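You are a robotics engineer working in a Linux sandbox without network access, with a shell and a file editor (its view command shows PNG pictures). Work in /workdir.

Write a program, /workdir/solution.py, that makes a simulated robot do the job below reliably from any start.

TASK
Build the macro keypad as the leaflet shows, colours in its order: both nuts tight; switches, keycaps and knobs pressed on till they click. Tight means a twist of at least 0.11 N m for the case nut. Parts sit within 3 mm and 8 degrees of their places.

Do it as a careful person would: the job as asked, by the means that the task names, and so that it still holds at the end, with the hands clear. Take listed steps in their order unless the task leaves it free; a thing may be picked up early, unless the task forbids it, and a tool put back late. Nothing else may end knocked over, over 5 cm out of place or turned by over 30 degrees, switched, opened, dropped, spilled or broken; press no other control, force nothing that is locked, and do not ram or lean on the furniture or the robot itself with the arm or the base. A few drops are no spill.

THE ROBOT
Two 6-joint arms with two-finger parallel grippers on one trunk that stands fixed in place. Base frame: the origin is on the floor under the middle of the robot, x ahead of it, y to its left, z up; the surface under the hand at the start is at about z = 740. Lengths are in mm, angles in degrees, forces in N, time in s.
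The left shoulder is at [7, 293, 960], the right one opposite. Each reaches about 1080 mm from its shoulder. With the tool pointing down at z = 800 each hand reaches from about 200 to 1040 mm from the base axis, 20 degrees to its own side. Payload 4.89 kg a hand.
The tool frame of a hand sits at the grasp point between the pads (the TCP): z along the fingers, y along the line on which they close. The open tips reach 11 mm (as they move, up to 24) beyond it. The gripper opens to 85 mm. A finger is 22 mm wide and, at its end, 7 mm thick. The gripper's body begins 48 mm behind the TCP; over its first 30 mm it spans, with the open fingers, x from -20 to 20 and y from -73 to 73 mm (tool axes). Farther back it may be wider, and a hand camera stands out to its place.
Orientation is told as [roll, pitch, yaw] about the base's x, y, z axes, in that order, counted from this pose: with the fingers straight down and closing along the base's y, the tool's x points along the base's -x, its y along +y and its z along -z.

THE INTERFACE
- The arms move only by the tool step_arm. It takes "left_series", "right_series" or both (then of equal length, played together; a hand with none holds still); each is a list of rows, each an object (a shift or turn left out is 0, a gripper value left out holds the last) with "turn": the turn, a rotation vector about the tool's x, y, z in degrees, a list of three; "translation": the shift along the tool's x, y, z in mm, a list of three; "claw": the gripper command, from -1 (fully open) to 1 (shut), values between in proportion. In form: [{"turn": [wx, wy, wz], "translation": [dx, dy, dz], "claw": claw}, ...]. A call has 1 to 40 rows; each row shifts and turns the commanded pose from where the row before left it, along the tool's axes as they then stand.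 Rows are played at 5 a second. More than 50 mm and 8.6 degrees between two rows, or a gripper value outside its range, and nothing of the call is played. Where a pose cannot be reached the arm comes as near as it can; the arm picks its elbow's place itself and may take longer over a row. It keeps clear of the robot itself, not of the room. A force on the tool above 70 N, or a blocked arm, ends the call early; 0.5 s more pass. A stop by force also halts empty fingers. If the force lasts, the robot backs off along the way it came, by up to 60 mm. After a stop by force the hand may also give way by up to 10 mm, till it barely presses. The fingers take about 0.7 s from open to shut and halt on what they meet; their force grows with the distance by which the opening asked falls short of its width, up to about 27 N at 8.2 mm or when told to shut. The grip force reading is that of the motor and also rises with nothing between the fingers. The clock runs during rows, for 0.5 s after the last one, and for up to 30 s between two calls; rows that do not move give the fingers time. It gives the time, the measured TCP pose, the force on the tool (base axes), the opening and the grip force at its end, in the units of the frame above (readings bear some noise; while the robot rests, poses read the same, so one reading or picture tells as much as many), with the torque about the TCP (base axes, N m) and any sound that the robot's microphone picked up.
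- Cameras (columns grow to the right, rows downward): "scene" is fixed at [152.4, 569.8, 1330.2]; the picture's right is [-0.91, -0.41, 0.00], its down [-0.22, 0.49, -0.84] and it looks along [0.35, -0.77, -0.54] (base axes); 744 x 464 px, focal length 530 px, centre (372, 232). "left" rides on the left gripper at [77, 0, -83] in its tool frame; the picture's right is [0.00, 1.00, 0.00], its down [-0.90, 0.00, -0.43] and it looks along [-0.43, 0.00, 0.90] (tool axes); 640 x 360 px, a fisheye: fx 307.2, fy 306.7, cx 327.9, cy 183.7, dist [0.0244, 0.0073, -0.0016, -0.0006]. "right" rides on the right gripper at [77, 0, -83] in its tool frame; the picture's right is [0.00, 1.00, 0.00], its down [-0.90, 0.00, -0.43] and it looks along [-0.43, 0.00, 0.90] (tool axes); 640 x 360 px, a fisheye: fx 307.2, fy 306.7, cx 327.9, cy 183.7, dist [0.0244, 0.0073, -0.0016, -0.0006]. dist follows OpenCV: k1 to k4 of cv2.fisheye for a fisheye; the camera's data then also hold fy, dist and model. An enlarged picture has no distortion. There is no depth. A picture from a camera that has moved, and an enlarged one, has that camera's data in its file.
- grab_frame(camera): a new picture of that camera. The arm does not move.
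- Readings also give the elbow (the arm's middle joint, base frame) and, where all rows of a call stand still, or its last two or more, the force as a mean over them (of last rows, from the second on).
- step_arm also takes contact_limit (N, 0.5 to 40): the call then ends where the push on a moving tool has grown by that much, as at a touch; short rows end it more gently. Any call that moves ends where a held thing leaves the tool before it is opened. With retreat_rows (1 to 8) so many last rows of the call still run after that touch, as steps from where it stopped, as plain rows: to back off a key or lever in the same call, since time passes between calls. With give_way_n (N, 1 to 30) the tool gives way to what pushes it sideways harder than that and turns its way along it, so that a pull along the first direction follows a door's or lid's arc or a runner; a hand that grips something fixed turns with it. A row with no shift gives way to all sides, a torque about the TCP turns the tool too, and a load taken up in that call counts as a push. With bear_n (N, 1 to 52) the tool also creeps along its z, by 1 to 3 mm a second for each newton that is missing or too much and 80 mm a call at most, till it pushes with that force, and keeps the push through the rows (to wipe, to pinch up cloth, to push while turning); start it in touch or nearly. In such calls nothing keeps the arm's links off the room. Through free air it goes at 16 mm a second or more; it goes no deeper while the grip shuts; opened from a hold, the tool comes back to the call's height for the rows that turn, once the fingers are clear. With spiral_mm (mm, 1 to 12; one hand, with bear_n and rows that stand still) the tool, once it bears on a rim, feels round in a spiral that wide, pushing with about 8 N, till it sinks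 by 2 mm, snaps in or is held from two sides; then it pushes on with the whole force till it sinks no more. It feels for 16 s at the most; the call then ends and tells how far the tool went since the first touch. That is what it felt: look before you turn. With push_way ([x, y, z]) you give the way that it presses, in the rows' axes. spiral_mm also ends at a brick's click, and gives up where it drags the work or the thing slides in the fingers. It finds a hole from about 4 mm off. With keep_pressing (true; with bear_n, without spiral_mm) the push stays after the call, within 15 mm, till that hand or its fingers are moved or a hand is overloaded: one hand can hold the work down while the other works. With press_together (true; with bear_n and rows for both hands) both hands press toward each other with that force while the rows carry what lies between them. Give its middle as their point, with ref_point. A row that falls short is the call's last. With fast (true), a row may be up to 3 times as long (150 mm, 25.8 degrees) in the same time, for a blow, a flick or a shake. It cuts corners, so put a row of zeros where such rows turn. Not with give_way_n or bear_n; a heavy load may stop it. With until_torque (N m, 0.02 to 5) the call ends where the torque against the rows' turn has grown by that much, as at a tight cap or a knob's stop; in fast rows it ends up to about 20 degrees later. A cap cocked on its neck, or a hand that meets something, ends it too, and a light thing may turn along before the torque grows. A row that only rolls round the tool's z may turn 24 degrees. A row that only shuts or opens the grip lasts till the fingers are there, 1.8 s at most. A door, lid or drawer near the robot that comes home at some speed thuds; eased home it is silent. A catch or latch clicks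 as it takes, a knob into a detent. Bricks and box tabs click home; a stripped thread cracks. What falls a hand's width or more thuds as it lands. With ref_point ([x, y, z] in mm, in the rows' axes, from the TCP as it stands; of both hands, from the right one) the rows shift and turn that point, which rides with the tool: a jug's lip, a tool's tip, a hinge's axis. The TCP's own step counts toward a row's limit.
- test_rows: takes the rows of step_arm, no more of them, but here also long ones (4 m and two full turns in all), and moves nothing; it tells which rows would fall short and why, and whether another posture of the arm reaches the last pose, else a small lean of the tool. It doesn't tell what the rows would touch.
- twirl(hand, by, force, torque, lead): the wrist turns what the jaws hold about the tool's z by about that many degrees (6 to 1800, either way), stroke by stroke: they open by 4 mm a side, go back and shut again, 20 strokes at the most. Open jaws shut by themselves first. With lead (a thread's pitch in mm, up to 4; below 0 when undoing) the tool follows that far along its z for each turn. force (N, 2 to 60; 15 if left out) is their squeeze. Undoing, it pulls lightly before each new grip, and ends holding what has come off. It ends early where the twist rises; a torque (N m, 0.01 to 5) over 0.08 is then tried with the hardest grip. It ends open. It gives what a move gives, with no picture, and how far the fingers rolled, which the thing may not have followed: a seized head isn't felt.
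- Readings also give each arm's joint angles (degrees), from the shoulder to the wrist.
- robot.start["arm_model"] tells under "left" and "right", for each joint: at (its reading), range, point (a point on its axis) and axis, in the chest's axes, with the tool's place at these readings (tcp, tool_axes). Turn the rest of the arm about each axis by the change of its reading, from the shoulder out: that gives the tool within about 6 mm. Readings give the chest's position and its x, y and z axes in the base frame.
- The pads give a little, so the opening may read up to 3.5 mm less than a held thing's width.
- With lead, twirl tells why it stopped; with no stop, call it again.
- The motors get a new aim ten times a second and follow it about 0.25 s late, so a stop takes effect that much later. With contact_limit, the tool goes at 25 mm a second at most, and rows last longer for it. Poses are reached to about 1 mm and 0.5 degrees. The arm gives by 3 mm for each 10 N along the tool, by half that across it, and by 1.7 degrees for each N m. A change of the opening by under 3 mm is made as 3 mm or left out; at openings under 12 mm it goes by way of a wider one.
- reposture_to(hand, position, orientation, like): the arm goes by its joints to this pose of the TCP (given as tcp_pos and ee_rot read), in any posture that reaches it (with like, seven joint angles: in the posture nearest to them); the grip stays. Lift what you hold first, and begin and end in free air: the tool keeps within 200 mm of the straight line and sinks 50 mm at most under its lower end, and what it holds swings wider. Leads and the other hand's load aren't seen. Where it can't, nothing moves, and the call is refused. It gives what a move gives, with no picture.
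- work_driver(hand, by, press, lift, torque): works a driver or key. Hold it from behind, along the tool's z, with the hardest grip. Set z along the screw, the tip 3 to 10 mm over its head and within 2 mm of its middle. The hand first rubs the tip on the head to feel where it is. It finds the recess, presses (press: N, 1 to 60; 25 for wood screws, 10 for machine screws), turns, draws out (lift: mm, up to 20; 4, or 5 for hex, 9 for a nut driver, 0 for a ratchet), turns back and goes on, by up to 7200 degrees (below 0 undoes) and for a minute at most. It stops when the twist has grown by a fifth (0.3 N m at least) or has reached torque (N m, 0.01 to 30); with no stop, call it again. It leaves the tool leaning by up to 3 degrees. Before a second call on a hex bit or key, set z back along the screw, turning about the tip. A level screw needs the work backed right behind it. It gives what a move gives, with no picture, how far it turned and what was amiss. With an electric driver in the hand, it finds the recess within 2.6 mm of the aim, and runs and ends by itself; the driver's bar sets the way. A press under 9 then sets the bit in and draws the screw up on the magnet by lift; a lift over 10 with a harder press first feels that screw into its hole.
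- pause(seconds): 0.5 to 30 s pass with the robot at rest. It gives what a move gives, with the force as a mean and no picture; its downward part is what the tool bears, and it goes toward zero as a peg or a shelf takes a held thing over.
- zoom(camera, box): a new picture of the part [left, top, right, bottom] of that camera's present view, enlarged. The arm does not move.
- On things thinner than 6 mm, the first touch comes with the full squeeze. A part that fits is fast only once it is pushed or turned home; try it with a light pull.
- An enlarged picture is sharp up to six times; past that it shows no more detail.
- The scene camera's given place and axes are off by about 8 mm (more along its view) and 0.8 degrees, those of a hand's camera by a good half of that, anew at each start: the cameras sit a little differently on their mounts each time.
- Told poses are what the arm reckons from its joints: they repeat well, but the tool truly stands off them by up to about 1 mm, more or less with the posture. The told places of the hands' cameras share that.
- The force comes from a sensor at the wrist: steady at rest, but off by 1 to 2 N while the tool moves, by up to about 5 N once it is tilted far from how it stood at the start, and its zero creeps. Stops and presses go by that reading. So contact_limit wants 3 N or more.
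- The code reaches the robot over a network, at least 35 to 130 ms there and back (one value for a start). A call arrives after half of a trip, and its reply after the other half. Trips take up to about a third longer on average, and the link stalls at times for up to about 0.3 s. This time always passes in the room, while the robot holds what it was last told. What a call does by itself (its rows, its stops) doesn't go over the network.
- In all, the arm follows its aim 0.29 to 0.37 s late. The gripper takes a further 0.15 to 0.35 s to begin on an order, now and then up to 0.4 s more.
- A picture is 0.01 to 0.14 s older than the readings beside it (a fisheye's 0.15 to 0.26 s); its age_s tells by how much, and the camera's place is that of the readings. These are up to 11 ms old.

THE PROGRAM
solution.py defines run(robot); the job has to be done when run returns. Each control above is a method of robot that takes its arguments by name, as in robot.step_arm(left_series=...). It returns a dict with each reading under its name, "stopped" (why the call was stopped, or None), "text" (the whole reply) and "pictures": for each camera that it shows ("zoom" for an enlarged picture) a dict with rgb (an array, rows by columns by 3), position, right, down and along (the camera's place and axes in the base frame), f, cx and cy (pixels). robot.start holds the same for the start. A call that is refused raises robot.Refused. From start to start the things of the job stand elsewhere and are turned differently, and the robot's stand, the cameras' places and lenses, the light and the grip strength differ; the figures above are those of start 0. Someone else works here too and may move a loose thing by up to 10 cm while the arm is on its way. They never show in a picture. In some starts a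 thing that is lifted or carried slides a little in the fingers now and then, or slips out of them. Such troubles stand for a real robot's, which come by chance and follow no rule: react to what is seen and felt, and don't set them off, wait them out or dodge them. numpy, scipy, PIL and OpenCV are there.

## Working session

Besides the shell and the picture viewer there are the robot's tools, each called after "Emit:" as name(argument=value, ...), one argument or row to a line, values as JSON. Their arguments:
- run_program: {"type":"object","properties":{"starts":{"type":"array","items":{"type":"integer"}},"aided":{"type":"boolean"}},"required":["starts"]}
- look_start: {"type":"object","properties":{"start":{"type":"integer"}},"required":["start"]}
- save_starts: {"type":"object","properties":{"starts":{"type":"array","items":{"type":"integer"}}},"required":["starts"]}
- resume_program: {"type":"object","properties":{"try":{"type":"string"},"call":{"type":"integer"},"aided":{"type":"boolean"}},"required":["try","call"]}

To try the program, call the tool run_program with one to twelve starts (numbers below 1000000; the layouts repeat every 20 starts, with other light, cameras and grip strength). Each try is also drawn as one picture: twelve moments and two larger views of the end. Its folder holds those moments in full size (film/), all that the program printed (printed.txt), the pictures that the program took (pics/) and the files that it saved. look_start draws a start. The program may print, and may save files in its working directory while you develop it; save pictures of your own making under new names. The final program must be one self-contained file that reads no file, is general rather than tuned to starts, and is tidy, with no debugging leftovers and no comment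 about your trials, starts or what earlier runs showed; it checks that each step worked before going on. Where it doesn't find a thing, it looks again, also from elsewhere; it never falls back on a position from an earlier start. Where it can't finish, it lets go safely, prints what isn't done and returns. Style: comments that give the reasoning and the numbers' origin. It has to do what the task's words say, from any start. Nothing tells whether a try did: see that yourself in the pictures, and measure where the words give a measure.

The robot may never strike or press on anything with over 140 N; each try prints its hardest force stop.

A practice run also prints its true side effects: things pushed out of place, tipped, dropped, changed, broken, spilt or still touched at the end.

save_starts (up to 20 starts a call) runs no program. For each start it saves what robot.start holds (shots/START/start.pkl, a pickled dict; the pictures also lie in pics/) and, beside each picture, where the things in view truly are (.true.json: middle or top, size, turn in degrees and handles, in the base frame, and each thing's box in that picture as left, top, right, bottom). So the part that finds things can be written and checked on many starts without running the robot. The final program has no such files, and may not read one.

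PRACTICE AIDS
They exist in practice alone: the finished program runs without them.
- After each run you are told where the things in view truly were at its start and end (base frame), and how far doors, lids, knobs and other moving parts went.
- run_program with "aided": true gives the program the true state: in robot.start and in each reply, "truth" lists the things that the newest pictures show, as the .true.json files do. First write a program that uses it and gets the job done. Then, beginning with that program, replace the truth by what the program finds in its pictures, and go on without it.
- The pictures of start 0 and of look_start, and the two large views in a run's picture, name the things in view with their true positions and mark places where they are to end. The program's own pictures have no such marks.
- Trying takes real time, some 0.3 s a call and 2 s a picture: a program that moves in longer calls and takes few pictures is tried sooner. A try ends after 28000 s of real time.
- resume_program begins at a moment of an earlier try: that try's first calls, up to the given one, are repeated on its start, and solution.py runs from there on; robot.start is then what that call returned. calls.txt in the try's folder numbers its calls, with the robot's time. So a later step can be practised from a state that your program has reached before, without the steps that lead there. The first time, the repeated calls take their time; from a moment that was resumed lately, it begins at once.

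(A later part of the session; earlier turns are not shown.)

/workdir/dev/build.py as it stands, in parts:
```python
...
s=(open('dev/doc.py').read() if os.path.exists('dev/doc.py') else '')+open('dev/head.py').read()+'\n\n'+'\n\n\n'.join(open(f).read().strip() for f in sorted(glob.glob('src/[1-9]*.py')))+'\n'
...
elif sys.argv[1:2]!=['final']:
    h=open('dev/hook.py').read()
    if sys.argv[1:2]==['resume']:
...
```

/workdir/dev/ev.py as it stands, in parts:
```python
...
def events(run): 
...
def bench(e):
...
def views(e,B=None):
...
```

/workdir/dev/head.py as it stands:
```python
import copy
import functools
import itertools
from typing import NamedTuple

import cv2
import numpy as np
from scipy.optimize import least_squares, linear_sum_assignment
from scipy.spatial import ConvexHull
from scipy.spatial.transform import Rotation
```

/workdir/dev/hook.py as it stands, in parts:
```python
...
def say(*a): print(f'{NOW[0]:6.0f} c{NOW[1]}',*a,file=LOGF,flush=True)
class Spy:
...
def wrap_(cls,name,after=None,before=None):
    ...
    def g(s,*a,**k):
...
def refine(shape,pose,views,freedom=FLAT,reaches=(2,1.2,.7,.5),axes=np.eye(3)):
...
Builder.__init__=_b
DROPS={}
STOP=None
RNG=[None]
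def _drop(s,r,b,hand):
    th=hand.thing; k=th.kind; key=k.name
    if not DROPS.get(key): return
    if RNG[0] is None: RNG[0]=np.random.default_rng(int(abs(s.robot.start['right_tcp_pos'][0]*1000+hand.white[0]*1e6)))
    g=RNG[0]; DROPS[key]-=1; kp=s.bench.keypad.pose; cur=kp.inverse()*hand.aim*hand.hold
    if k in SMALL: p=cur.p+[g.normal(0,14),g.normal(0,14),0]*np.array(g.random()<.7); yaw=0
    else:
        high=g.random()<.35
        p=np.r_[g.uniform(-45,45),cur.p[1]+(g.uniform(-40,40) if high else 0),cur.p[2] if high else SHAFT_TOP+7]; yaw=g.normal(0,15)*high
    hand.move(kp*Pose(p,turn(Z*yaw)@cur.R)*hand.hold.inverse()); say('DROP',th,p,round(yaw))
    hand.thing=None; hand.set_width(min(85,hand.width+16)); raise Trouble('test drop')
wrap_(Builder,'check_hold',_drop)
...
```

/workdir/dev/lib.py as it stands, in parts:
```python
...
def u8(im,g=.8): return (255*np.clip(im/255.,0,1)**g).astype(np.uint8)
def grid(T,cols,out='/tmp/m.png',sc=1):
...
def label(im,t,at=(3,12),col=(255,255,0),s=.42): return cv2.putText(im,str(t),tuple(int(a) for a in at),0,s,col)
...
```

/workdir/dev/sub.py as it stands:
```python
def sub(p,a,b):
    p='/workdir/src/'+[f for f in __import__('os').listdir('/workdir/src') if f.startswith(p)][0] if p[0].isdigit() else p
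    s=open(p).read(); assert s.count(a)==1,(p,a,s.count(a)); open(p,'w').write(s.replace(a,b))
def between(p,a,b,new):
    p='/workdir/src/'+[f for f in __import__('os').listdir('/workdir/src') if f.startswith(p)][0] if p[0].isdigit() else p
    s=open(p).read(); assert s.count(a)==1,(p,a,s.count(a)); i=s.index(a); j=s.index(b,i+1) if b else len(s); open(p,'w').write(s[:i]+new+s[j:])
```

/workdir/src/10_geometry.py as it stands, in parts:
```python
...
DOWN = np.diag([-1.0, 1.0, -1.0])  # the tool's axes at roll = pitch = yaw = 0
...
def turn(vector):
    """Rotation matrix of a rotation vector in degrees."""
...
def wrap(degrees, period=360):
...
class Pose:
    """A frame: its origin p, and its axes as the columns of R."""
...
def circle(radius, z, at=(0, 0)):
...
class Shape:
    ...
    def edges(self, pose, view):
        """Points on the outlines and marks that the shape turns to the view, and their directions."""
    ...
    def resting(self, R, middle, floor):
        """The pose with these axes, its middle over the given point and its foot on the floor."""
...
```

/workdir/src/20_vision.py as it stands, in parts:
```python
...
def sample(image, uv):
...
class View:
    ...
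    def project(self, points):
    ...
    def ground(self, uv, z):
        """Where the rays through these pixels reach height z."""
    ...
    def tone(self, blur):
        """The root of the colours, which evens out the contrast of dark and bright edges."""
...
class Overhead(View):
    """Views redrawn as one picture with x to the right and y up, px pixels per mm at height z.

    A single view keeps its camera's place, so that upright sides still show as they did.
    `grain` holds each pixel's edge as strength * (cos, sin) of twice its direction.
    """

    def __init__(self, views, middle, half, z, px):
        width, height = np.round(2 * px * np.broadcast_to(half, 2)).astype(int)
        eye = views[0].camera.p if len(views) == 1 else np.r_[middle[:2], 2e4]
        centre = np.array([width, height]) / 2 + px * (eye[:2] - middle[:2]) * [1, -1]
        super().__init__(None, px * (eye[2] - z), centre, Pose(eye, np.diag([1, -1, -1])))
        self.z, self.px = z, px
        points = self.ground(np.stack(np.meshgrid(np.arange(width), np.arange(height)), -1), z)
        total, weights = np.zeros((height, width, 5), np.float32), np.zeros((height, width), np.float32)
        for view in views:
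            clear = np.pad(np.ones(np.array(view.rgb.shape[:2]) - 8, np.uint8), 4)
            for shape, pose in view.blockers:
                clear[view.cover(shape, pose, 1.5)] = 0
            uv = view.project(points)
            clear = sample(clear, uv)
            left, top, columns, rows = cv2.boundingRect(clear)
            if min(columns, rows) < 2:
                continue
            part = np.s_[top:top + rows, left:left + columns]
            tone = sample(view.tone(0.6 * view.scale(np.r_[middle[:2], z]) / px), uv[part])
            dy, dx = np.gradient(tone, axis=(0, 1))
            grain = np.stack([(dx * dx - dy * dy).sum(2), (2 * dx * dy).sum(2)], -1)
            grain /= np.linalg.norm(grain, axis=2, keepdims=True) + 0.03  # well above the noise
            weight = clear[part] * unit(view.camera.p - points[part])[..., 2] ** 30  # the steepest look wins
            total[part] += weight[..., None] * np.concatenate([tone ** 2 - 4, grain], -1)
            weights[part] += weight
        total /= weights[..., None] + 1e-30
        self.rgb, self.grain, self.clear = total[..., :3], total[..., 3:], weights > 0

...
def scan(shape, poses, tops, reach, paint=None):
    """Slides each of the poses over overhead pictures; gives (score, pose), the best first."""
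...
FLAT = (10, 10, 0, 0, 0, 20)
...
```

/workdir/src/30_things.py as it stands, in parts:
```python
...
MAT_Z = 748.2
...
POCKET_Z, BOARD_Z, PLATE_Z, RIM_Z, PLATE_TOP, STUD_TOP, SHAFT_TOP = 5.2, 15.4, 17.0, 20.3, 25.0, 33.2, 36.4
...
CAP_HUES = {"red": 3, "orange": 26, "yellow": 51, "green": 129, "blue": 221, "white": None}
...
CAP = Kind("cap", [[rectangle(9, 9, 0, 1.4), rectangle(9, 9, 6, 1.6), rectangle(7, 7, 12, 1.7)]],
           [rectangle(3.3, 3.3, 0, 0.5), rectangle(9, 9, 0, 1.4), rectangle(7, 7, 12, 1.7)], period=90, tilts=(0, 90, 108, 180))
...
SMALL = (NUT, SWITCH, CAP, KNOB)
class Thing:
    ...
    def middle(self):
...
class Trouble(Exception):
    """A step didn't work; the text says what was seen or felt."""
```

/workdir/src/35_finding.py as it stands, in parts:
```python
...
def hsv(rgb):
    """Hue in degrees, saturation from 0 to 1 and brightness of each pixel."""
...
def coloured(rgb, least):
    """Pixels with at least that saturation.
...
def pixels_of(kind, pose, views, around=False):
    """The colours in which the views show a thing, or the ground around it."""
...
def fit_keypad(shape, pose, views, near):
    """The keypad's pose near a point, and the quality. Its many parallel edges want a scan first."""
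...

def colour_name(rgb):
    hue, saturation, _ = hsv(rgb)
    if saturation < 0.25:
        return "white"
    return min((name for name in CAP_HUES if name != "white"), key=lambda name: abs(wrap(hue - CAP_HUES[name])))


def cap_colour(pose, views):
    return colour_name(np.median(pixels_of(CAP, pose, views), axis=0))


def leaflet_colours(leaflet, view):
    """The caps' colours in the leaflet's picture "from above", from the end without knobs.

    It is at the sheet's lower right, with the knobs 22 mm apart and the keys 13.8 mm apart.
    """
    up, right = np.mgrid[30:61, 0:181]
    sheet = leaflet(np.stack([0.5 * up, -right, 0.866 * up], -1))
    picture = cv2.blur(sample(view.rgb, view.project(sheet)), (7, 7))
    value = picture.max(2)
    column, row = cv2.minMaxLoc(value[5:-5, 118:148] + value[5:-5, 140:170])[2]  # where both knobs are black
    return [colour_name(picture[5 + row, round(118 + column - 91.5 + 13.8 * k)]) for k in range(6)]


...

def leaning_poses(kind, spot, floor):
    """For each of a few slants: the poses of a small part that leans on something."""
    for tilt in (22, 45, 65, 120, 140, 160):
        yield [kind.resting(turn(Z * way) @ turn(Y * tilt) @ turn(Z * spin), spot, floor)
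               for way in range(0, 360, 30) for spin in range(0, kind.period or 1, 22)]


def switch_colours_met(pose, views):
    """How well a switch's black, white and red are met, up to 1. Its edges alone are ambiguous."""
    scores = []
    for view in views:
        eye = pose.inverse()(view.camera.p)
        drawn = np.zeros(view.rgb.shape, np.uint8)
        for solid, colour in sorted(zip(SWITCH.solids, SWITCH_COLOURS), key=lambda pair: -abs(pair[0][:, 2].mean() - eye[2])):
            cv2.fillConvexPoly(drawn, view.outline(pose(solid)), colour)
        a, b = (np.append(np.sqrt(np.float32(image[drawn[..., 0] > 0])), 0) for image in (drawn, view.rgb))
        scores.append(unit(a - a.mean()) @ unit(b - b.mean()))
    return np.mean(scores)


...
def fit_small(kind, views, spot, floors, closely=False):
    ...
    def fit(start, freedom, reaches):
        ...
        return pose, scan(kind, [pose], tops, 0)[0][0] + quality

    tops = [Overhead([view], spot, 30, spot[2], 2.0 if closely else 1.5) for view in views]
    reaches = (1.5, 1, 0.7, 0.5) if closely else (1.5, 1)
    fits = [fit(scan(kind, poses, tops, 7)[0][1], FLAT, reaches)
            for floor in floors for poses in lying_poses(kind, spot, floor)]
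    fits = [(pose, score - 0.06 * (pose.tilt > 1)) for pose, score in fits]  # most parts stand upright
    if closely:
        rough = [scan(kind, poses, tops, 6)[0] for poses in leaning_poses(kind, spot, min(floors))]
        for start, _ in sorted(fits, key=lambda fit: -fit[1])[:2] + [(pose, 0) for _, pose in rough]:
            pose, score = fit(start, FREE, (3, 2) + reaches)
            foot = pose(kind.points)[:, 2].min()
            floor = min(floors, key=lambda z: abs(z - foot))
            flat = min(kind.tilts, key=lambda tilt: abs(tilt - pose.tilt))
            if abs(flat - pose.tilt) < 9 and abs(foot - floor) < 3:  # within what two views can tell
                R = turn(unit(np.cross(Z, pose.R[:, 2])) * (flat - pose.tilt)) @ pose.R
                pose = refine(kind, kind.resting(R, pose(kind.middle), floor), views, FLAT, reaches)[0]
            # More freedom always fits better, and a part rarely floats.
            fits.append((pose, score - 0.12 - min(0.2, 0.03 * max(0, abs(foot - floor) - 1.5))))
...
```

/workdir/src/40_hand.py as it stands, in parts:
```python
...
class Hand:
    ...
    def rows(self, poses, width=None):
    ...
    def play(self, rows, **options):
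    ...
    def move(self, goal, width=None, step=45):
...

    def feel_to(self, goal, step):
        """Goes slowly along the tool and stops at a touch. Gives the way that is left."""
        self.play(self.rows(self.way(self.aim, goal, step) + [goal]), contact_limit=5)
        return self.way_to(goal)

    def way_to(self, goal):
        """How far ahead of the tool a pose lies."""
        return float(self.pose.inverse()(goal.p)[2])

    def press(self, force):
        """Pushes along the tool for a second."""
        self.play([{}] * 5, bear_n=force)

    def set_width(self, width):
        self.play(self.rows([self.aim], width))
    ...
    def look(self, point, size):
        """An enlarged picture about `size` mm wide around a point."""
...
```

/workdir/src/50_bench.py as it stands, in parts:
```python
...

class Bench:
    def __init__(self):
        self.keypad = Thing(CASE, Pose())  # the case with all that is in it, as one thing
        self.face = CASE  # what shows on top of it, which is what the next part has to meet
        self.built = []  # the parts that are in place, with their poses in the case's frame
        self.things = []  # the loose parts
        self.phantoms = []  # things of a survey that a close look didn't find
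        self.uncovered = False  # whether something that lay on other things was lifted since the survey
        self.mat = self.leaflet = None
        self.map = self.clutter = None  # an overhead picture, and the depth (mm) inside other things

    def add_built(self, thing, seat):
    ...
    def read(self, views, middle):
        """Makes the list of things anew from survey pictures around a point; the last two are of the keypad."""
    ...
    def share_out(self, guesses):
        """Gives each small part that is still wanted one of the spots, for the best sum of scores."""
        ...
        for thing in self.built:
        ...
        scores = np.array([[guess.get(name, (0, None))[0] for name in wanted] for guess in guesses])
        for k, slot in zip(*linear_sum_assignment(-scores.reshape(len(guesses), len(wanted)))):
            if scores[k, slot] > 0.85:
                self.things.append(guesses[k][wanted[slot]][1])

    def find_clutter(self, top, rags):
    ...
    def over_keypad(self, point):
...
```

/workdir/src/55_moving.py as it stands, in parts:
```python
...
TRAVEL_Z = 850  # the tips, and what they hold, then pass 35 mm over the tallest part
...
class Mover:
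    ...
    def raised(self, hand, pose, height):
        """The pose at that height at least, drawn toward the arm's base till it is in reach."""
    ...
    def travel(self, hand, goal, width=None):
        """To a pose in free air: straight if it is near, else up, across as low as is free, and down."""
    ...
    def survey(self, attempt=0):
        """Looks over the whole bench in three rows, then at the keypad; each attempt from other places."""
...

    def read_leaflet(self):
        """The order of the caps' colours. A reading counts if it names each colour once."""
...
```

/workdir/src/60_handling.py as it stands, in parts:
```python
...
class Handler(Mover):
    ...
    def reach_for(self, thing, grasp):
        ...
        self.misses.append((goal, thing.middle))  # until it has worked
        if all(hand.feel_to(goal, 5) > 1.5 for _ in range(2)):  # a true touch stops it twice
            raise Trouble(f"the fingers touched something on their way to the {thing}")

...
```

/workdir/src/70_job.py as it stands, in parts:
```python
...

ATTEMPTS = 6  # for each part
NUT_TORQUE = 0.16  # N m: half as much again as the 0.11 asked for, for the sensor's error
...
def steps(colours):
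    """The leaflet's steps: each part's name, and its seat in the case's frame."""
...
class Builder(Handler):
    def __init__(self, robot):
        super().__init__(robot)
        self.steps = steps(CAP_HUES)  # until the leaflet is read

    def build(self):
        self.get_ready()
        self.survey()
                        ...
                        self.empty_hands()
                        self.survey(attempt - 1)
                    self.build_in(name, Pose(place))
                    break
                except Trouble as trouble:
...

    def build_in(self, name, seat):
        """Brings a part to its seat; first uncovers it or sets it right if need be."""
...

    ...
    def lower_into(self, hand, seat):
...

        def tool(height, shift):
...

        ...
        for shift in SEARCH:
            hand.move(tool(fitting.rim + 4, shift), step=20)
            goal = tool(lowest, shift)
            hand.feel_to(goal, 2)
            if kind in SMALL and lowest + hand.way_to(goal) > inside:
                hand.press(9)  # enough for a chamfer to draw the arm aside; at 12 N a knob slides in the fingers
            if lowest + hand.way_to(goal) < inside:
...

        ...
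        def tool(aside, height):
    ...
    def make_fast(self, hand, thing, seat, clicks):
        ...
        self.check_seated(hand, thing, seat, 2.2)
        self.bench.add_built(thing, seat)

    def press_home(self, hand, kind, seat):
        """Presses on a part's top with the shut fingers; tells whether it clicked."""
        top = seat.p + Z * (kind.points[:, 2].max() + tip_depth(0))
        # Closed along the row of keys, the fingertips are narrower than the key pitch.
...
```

View /tmp/m.png

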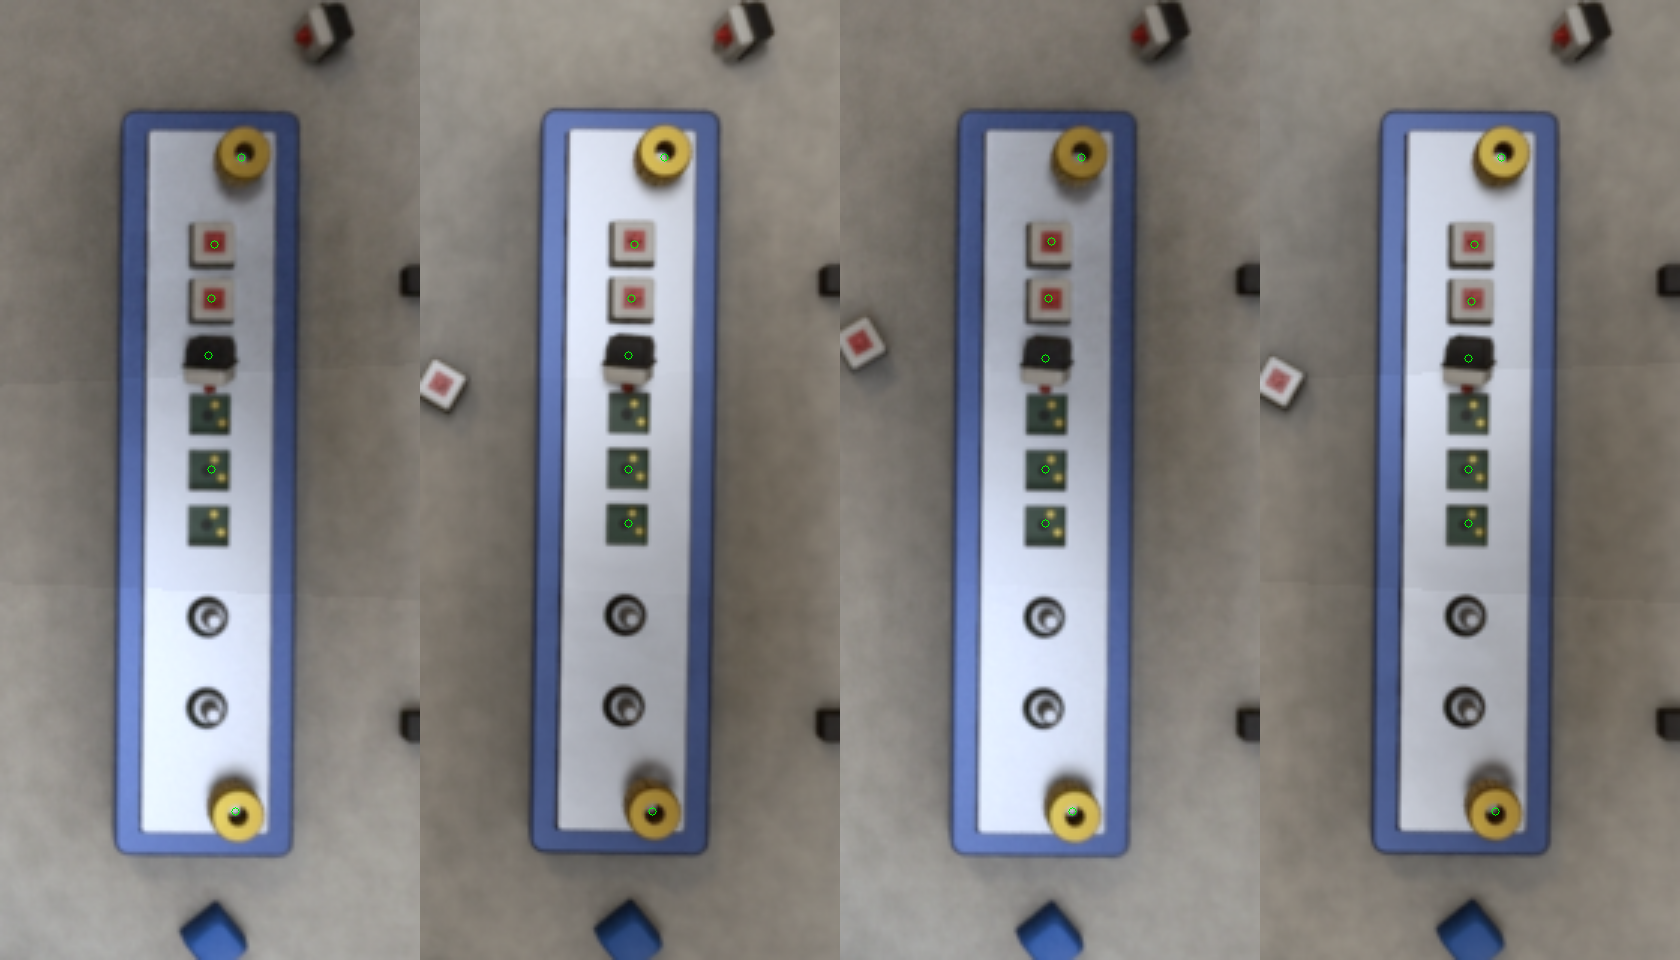

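```bash
cd /workdir; export OMP_NUM_THREADS=1 OPENBLAS_NUM_THREADS=1; python - <<'E'
exec(open('dev/sub.py').read())
sub('20','''        eye = views[0].camera.p if len(views) == 1 else np.r_[middle[:2], 2e4]
''','''        eye = views[0].camera.p
        if any(np.linalg.norm(view.camera.p - eye) > 1 for view in views):
            eye = np.r_[middle[:2], 2e4]
''')
sub('20',"A single view keeps its camera's place, so","Views from one place keep it as their camera's, so")
E
cat > /tmp/t11.py <<'E'
exec(open('/workdir/dev/ev.py').read())
T=[]
def ring(top):
    y, x = np.mgrid[-16:17, -16:17] / top.px
    r = np.hypot(x, y) + 1e-9
    ring = np.exp(-((r - 9) / 3.5) ** 2)
    ring /= ring.sum() * r ** 2
    return (cv2.filter2D(top.grain[..., 0], -1, ring * (x * x - y * y)) + cv2.filter2D(top.grain[..., 1], -1, ring * 2 * x * y))
for run,ids in (('030_start31',(196,345,383,475)),('030_start23',(443,)),('030_start26',(393,392,394,391)),('030_start30',range(260,290))):
  for e in events(run):
    i=e['views'][-1]['id']
    if i in ids and e['tag']=='survey':
        W=views(e); B=bench(e); k=B.keypad; k.pose=refine(k.kind,k.pose,W[-2:],FLAT,(3,2,1.5,1))[0]
        top = Overhead(W[-2:], k.pose.p, (50, 150), MAT_Z + PLATE_TOP + 8, 1.0)
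        m=np.zeros(top.clear.shape,np.uint8)
        for u in top.project(k.kind.edges(k.pose,top)[0]): cv2.circle(m,tuple(np.round(u).astype(int)),2,1,-1)
        top.grain[m>0]=0; s=ring(top)
        im=cv2.resize(u8(top.rgb*(1-.5*m[...,None])),None,fx=2,fy=2); 
        rr,cc=np.nonzero((s>.08)&(s==cv2.dilate(s,np.ones((15,15)))))
        for r,c in zip(rr,cc):
            if B.over_keypad(top.ground((c,r),top.z)): label(im,f'{s[r,c]:.2f}',(2*c-12,2*r+3),(255,0,255),.45)
        T.append(im)
grid(T,7)
E
python /tmp/t11.py
```

```text
(no output)
```

View /tmp/m.png

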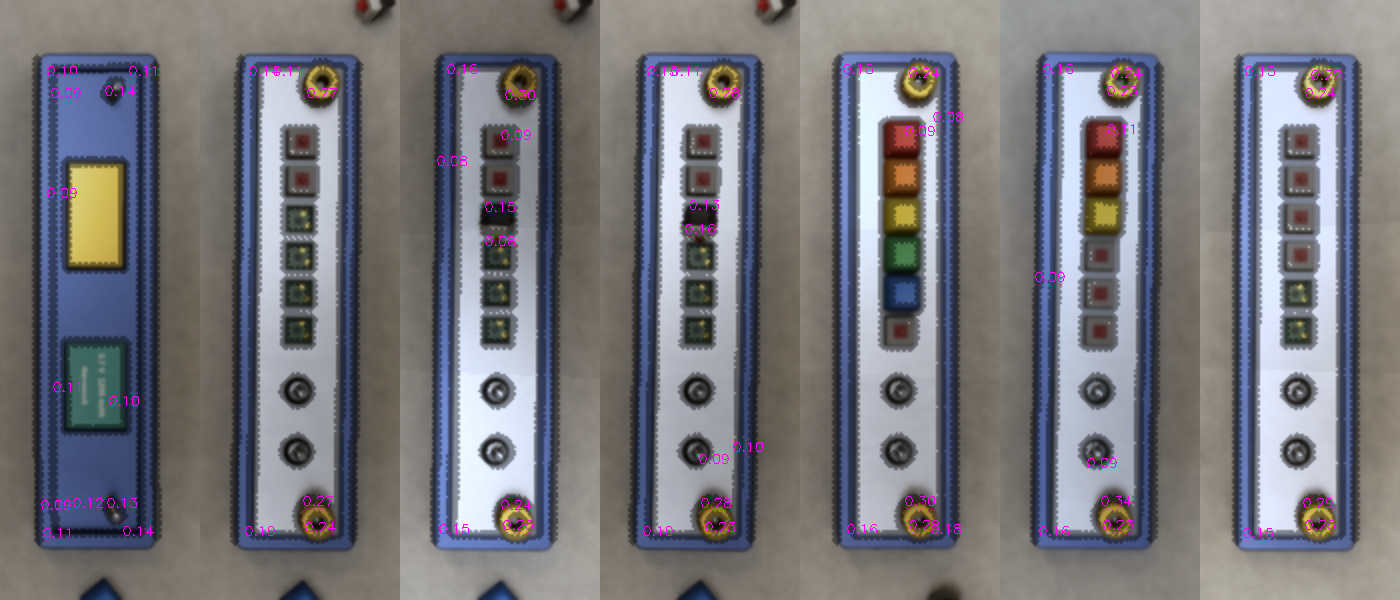

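```bash
cd /workdir; export OMP_NUM_THREADS=1 OPENBLAS_NUM_THREADS=1; python - <<'E'
exec(open('dev/sub.py').read())
sub('20','''        eye = views[0].camera.p
        if any(np.linalg.norm(view.camera.p - eye) > 1 for view in views):
            eye = np.r_[middle[:2], 2e4]
''','''        eye = views[0].camera.p if len(views) == 1 else np.r_[middle[:2], 2e4]
''')
sub('20',"Views from one place keep it as their camera's, so","A single view keeps its camera's place, so")
between('35','def colour_name(rgb):','def leaflet_colours','''def colour_name(rgb):
    if not coloured(rgb, 0.25):
        return "white"
    return min((name for name in CAP_HUES if name != "white"), key=lambda name: abs(wrap(hsv(rgb)[0] - CAP_HUES[name])))


def cap_colour(pose, views):
    """As it shows in the best light, for the hand's shadow falls on it in some views."""
    return colour_name(max((np.median(pixels_of(CAP, pose, [view]), axis=0) for view in views), key=sum))


''')
sub('35','''        rough = [scan(kind, poses, tops, 6)[0] for poses in leaning_poses(kind, spot, min(floors))]
        for start, _ in sorted(fits, key=lambda fit: -fit[1])[:2] + [(pose, 0) for _, pose in rough]:
''','''        rough = [scan(kind, poses, tops, 6)[0] for poses in leaning_poses(kind, spot, floors)]
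        for start, _ in sorted(fits, key=lambda fit: -fit[1])[:2] + [(pose, 0) for _, pose in rough]:
''')
between('35','def leaning_poses(','def switch_colours_met','''def leaning_poses(kind, spot, floors):
    """For each of a few slants: the poses of a small part that leans on something."""
    floors = floors if len(floors) > 2 else [min(floors)]  # at the mat's edge its foot is on the table
    for tilt in (22, 45, 65, 120, 140, 160):
        yield [kind.resting(turn(Z * way) @ turn(Y * tilt) @ turn(Z * spin), spot, floor)
               for way in range(0, 360, 30) for spin in range(0, kind.period or 1, 22) for floor in floors]


''')
between('40','    def feel_to(','    def way_to','''    def feel_to(self, goal, step):
        """Goes slowly along the tool and stops at a touch. Gives the way that is left.

        A jolt of the arm or some rubbing stops it too, but then it gets farther at the next go.
        """
        left = np.inf
        for _ in range(6):
            self.play(self.rows(self.way(self.aim, goal, step) + [goal]), contact_limit=5)
            before, left = left, self.way_to(goal)
            if not self.stopped or left < 3.5 or before - left < 1:
                break
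        return left

''')
sub('60','''        if all(hand.feel_to(goal, 5) > 1.5 for _ in range(2)):  # a true touch stops it twice
''','''        if all(hand.feel_to(goal, 5) > 1.5 for _ in range(2)):
''')
sub('50','''        self.phantoms = []''','''        self.missing = []  # the names of the small parts that the survey didn't find
        self.phantoms = []''')
sub('50','''        for k, slot in zip(*linear_sum_assignment(-scores.reshape(len(guesses), len(wanted)))):
            if scores[k, slot] > 0.85:
                self.things.append(guesses[k][wanted[slot]][1])
''','''        self.missing = list(wanted)
        for k, slot in zip(*linear_sum_assignment(-scores.reshape(len(guesses), len(wanted)))):
            if scores[k, slot] > 0.85:
                self.things.append(guesses[k][wanted[slot]][1])
                self.missing.remove(wanted[slot])

    def add_stray(self, name, before, after):
        """Takes the greatest change between two pictures of the keypad for a part that is missing."""
        colour, _, noun = name.rpartition(" ")
        kind = next(kind for kind in SMALL if kind.name == noun)
        change = cv2.GaussianBlur(np.minimum(np.linalg.norm(after - before, axis=2), 3), (0, 0), 5)
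        spots = self.keypad.pose(KEYPAD_FIELD)
        for thing in self.things + self.phantoms:
            change[np.linalg.norm((spots - thing.middle)[..., :2], axis=2) < 12] = 0
        spot = spots[np.unravel_index(change.argmax(), change.shape)]
        if change.max() > 1:  # the cameras' grain and the hand's scatter make up to 0.6
            self.things.append(Thing(kind, Pose(spot - kind.middle), colour or None))
''')
sub('50','''class Bench:
''','''# The points, 1 mm apart in the case's frame, at which pictures of the keypad are compared.
KEYPAD_FIELD = np.dstack([*np.mgrid[-42:43, -140:141], np.full((85, 281), PLATE_TOP + 8)])


class Bench:
''')
sub('55','''    def read_leaflet(self):''','''    def picture_keypad(self, hand):
        """The keypad in its own frame, always seen from the same place and so in the same light."""
        keypad = self.bench.keypad
        self.travel(hand, self.raised(hand, Pose(keypad.pose.p + [42, 0, 175], DOWN), TRAVEL_Z), 40)
        view = hand.look(keypad.middle, 340)
        pose = fit_keypad(self.bench.face, keypad.pose, [view], keypad.middle)[0]
        return sample(view.tone(2), view.project(pose(KEYPAD_FIELD)))

    def read_leaflet(self):''')
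sub('70','''        self.steps = steps(CAP_HUES)  # until the leaflet is read
''','''        self.steps = steps(CAP_HUES)  # until the leaflet is read
        self.last_picture = None  # a hand, and its picture of the keypad as it stands
''')
sub('70','''                        self.survey(attempt - 1)
''','''                        self.survey(attempt - 1)
                        self.look_for_stray(name)
''')
sub('70','''    def build_in(self, name, seat):''','''    def look_for_stray(self, name):
        """A small part that fell onto the keypad is hard to tell from those in it, but for the change."""
        missing = self.bench.missing
        if missing and self.last_picture:
            hand, before = self.last_picture
            self.bench.add_stray(name if name in missing else missing[0], before, self.picture_keypad(hand))

    def build_in(self, name, seat):''')
sub('70','''        self.bench.add_built(thing, seat)
''','''        self.bench.add_built(thing, seat)
        self.last_picture = None
        if seat.p[2] >= PLATE_Z:
            self.last_picture = hand, self.picture_keypad(hand)
''')
sub('70','''            hand.feel_to(goal, 2)
            if kind in SMALL and lowest + hand.way_to(goal) > inside:
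''','''            if lowest + hand.feel_to(goal, 2) > fitting.rim + 3 and kind in SMALL:
                raise Trouble(f"something lies on the seat of the {hand.thing}")
            if kind in SMALL and lowest + hand.way_to(goal) > inside:
''')
sub('70','''            hand.move(tool(fitting.rim + 4, shift), step=20)
            goal = tool(lowest, shift)
''','''            hand.feel_to(tool(fitting.rim + 4, shift), 5)
            goal = tool(lowest, shift)
''')
sub('70','ATTEMPTS = 6 ','ATTEMPTS = 10 ')
E
sed -n '/def lower_into/,/def put_in/p' src/70_job.py
```

```text
    def lower_into(self, hand, seat):
        """Lowers what is held onto a seat, and feels around it till the part goes in."""
        kind, fitting = hand.thing.kind, FITTINGS[hand.thing.kind]

        def tool(height, shift):
            return self.bench.keypad.pose * seat.shifted([*shift, height]) * hand.hold.inverse()

        lowest = fitting.stop - 1.5 * (kind in SMALL)
        inside = fitting.stop + min(2.4, (fitting.rim - fitting.stop) / 2)
        for shift in SEARCH:
            hand.feel_to(tool(fitting.rim + 4, shift), 5)
            goal = tool(lowest, shift)
            if lowest + hand.feel_to(goal, 2) > fitting.rim + 3 and kind in SMALL:
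                raise Trouble(f"something lies on the seat of the {hand.thing}")
            if kind in SMALL and lowest + hand.way_to(goal) > inside:
                hand.press(9)  # enough for a chamfer to draw the arm aside; at 12 N a knob slides in the fingers
            if lowest + hand.way_to(goal) < inside:
                return
            hand.move(hand.aim.back(fitting.rim + 4 - lowest - hand.way_to(goal)))
        raise Trouble(f"the {hand.thing} doesn't go in")

    def put_in(self, grasp, seat):
```

```bash
cd /workdir; export OMP_NUM_THREADS=1 OPENBLAS_NUM_THREADS=1; python - <<'E'
exec(open('dev/sub.py').read())
sub('40','left < 3.5 or','left < 2 or')
sub('60','if all(hand.feel_to(goal, 5) > 1.5 for _ in range(2)):','if hand.feel_to(goal, 5) > 2:')
sub('70','> fitting.rim + 3 and kind in SMALL:','> fitting.rim + 4:')
sub('dev/hook.py','''DROPS={}''','''def _as(s,r,b,name,before,after):
    ch=cv2.GaussianBlur(np.minimum(np.linalg.norm(after-before,axis=2),3),(0,0),5)
    say('   stray',name,s.missing,round(float(ch.max()),2),KEYPAD_FIELD[np.unravel_index(ch.argmax(),ch.shape)],len(s.things)-b)
    cv2.imwrite(f'diff{NOW[1]:04d}.png',np.clip(np.vstack([before**2,after**2,np.dstack([ch*80]*3)]),0,255)[:,:,::-1].astype(np.uint8))
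wrap_(Bench,'add_stray',_as,lambda s,*a:len(s.things))
DROPS={}''')
sub('dev/hook.py',"if k in SMALL: p=cur.p+[g.normal(0,14),g.normal(0,14),0]*np.array(g.random()<.7); yaw=0","if k in SMALL: p=cur.p+[g.normal(0,4),g.normal(0,8),-g.uniform(8,26)]; yaw=g.normal(0,8)")
sub('dev/hook.py',"    if not DROPS.get(key): return\n","    if not DROPS.get(key) or DROPPED.count(len(s.bench.built))>=PER: return\n    DROPPED.append(len(s.bench.built))\n")
sub('dev/hook.py',"STOP=None","STOP=None; PER=1; DROPPED=[]")
sub('dev/hook.py',"hand.set_width(min(85,hand.width+16))","hand.set_width(min(85,hand.width+10))")
E
X='DROPS.update(weight=1,battery=1,board=1,nut=2,switch=4,cap=4,knob=2)' python dev/build.py
```

```text
2093 lines
```

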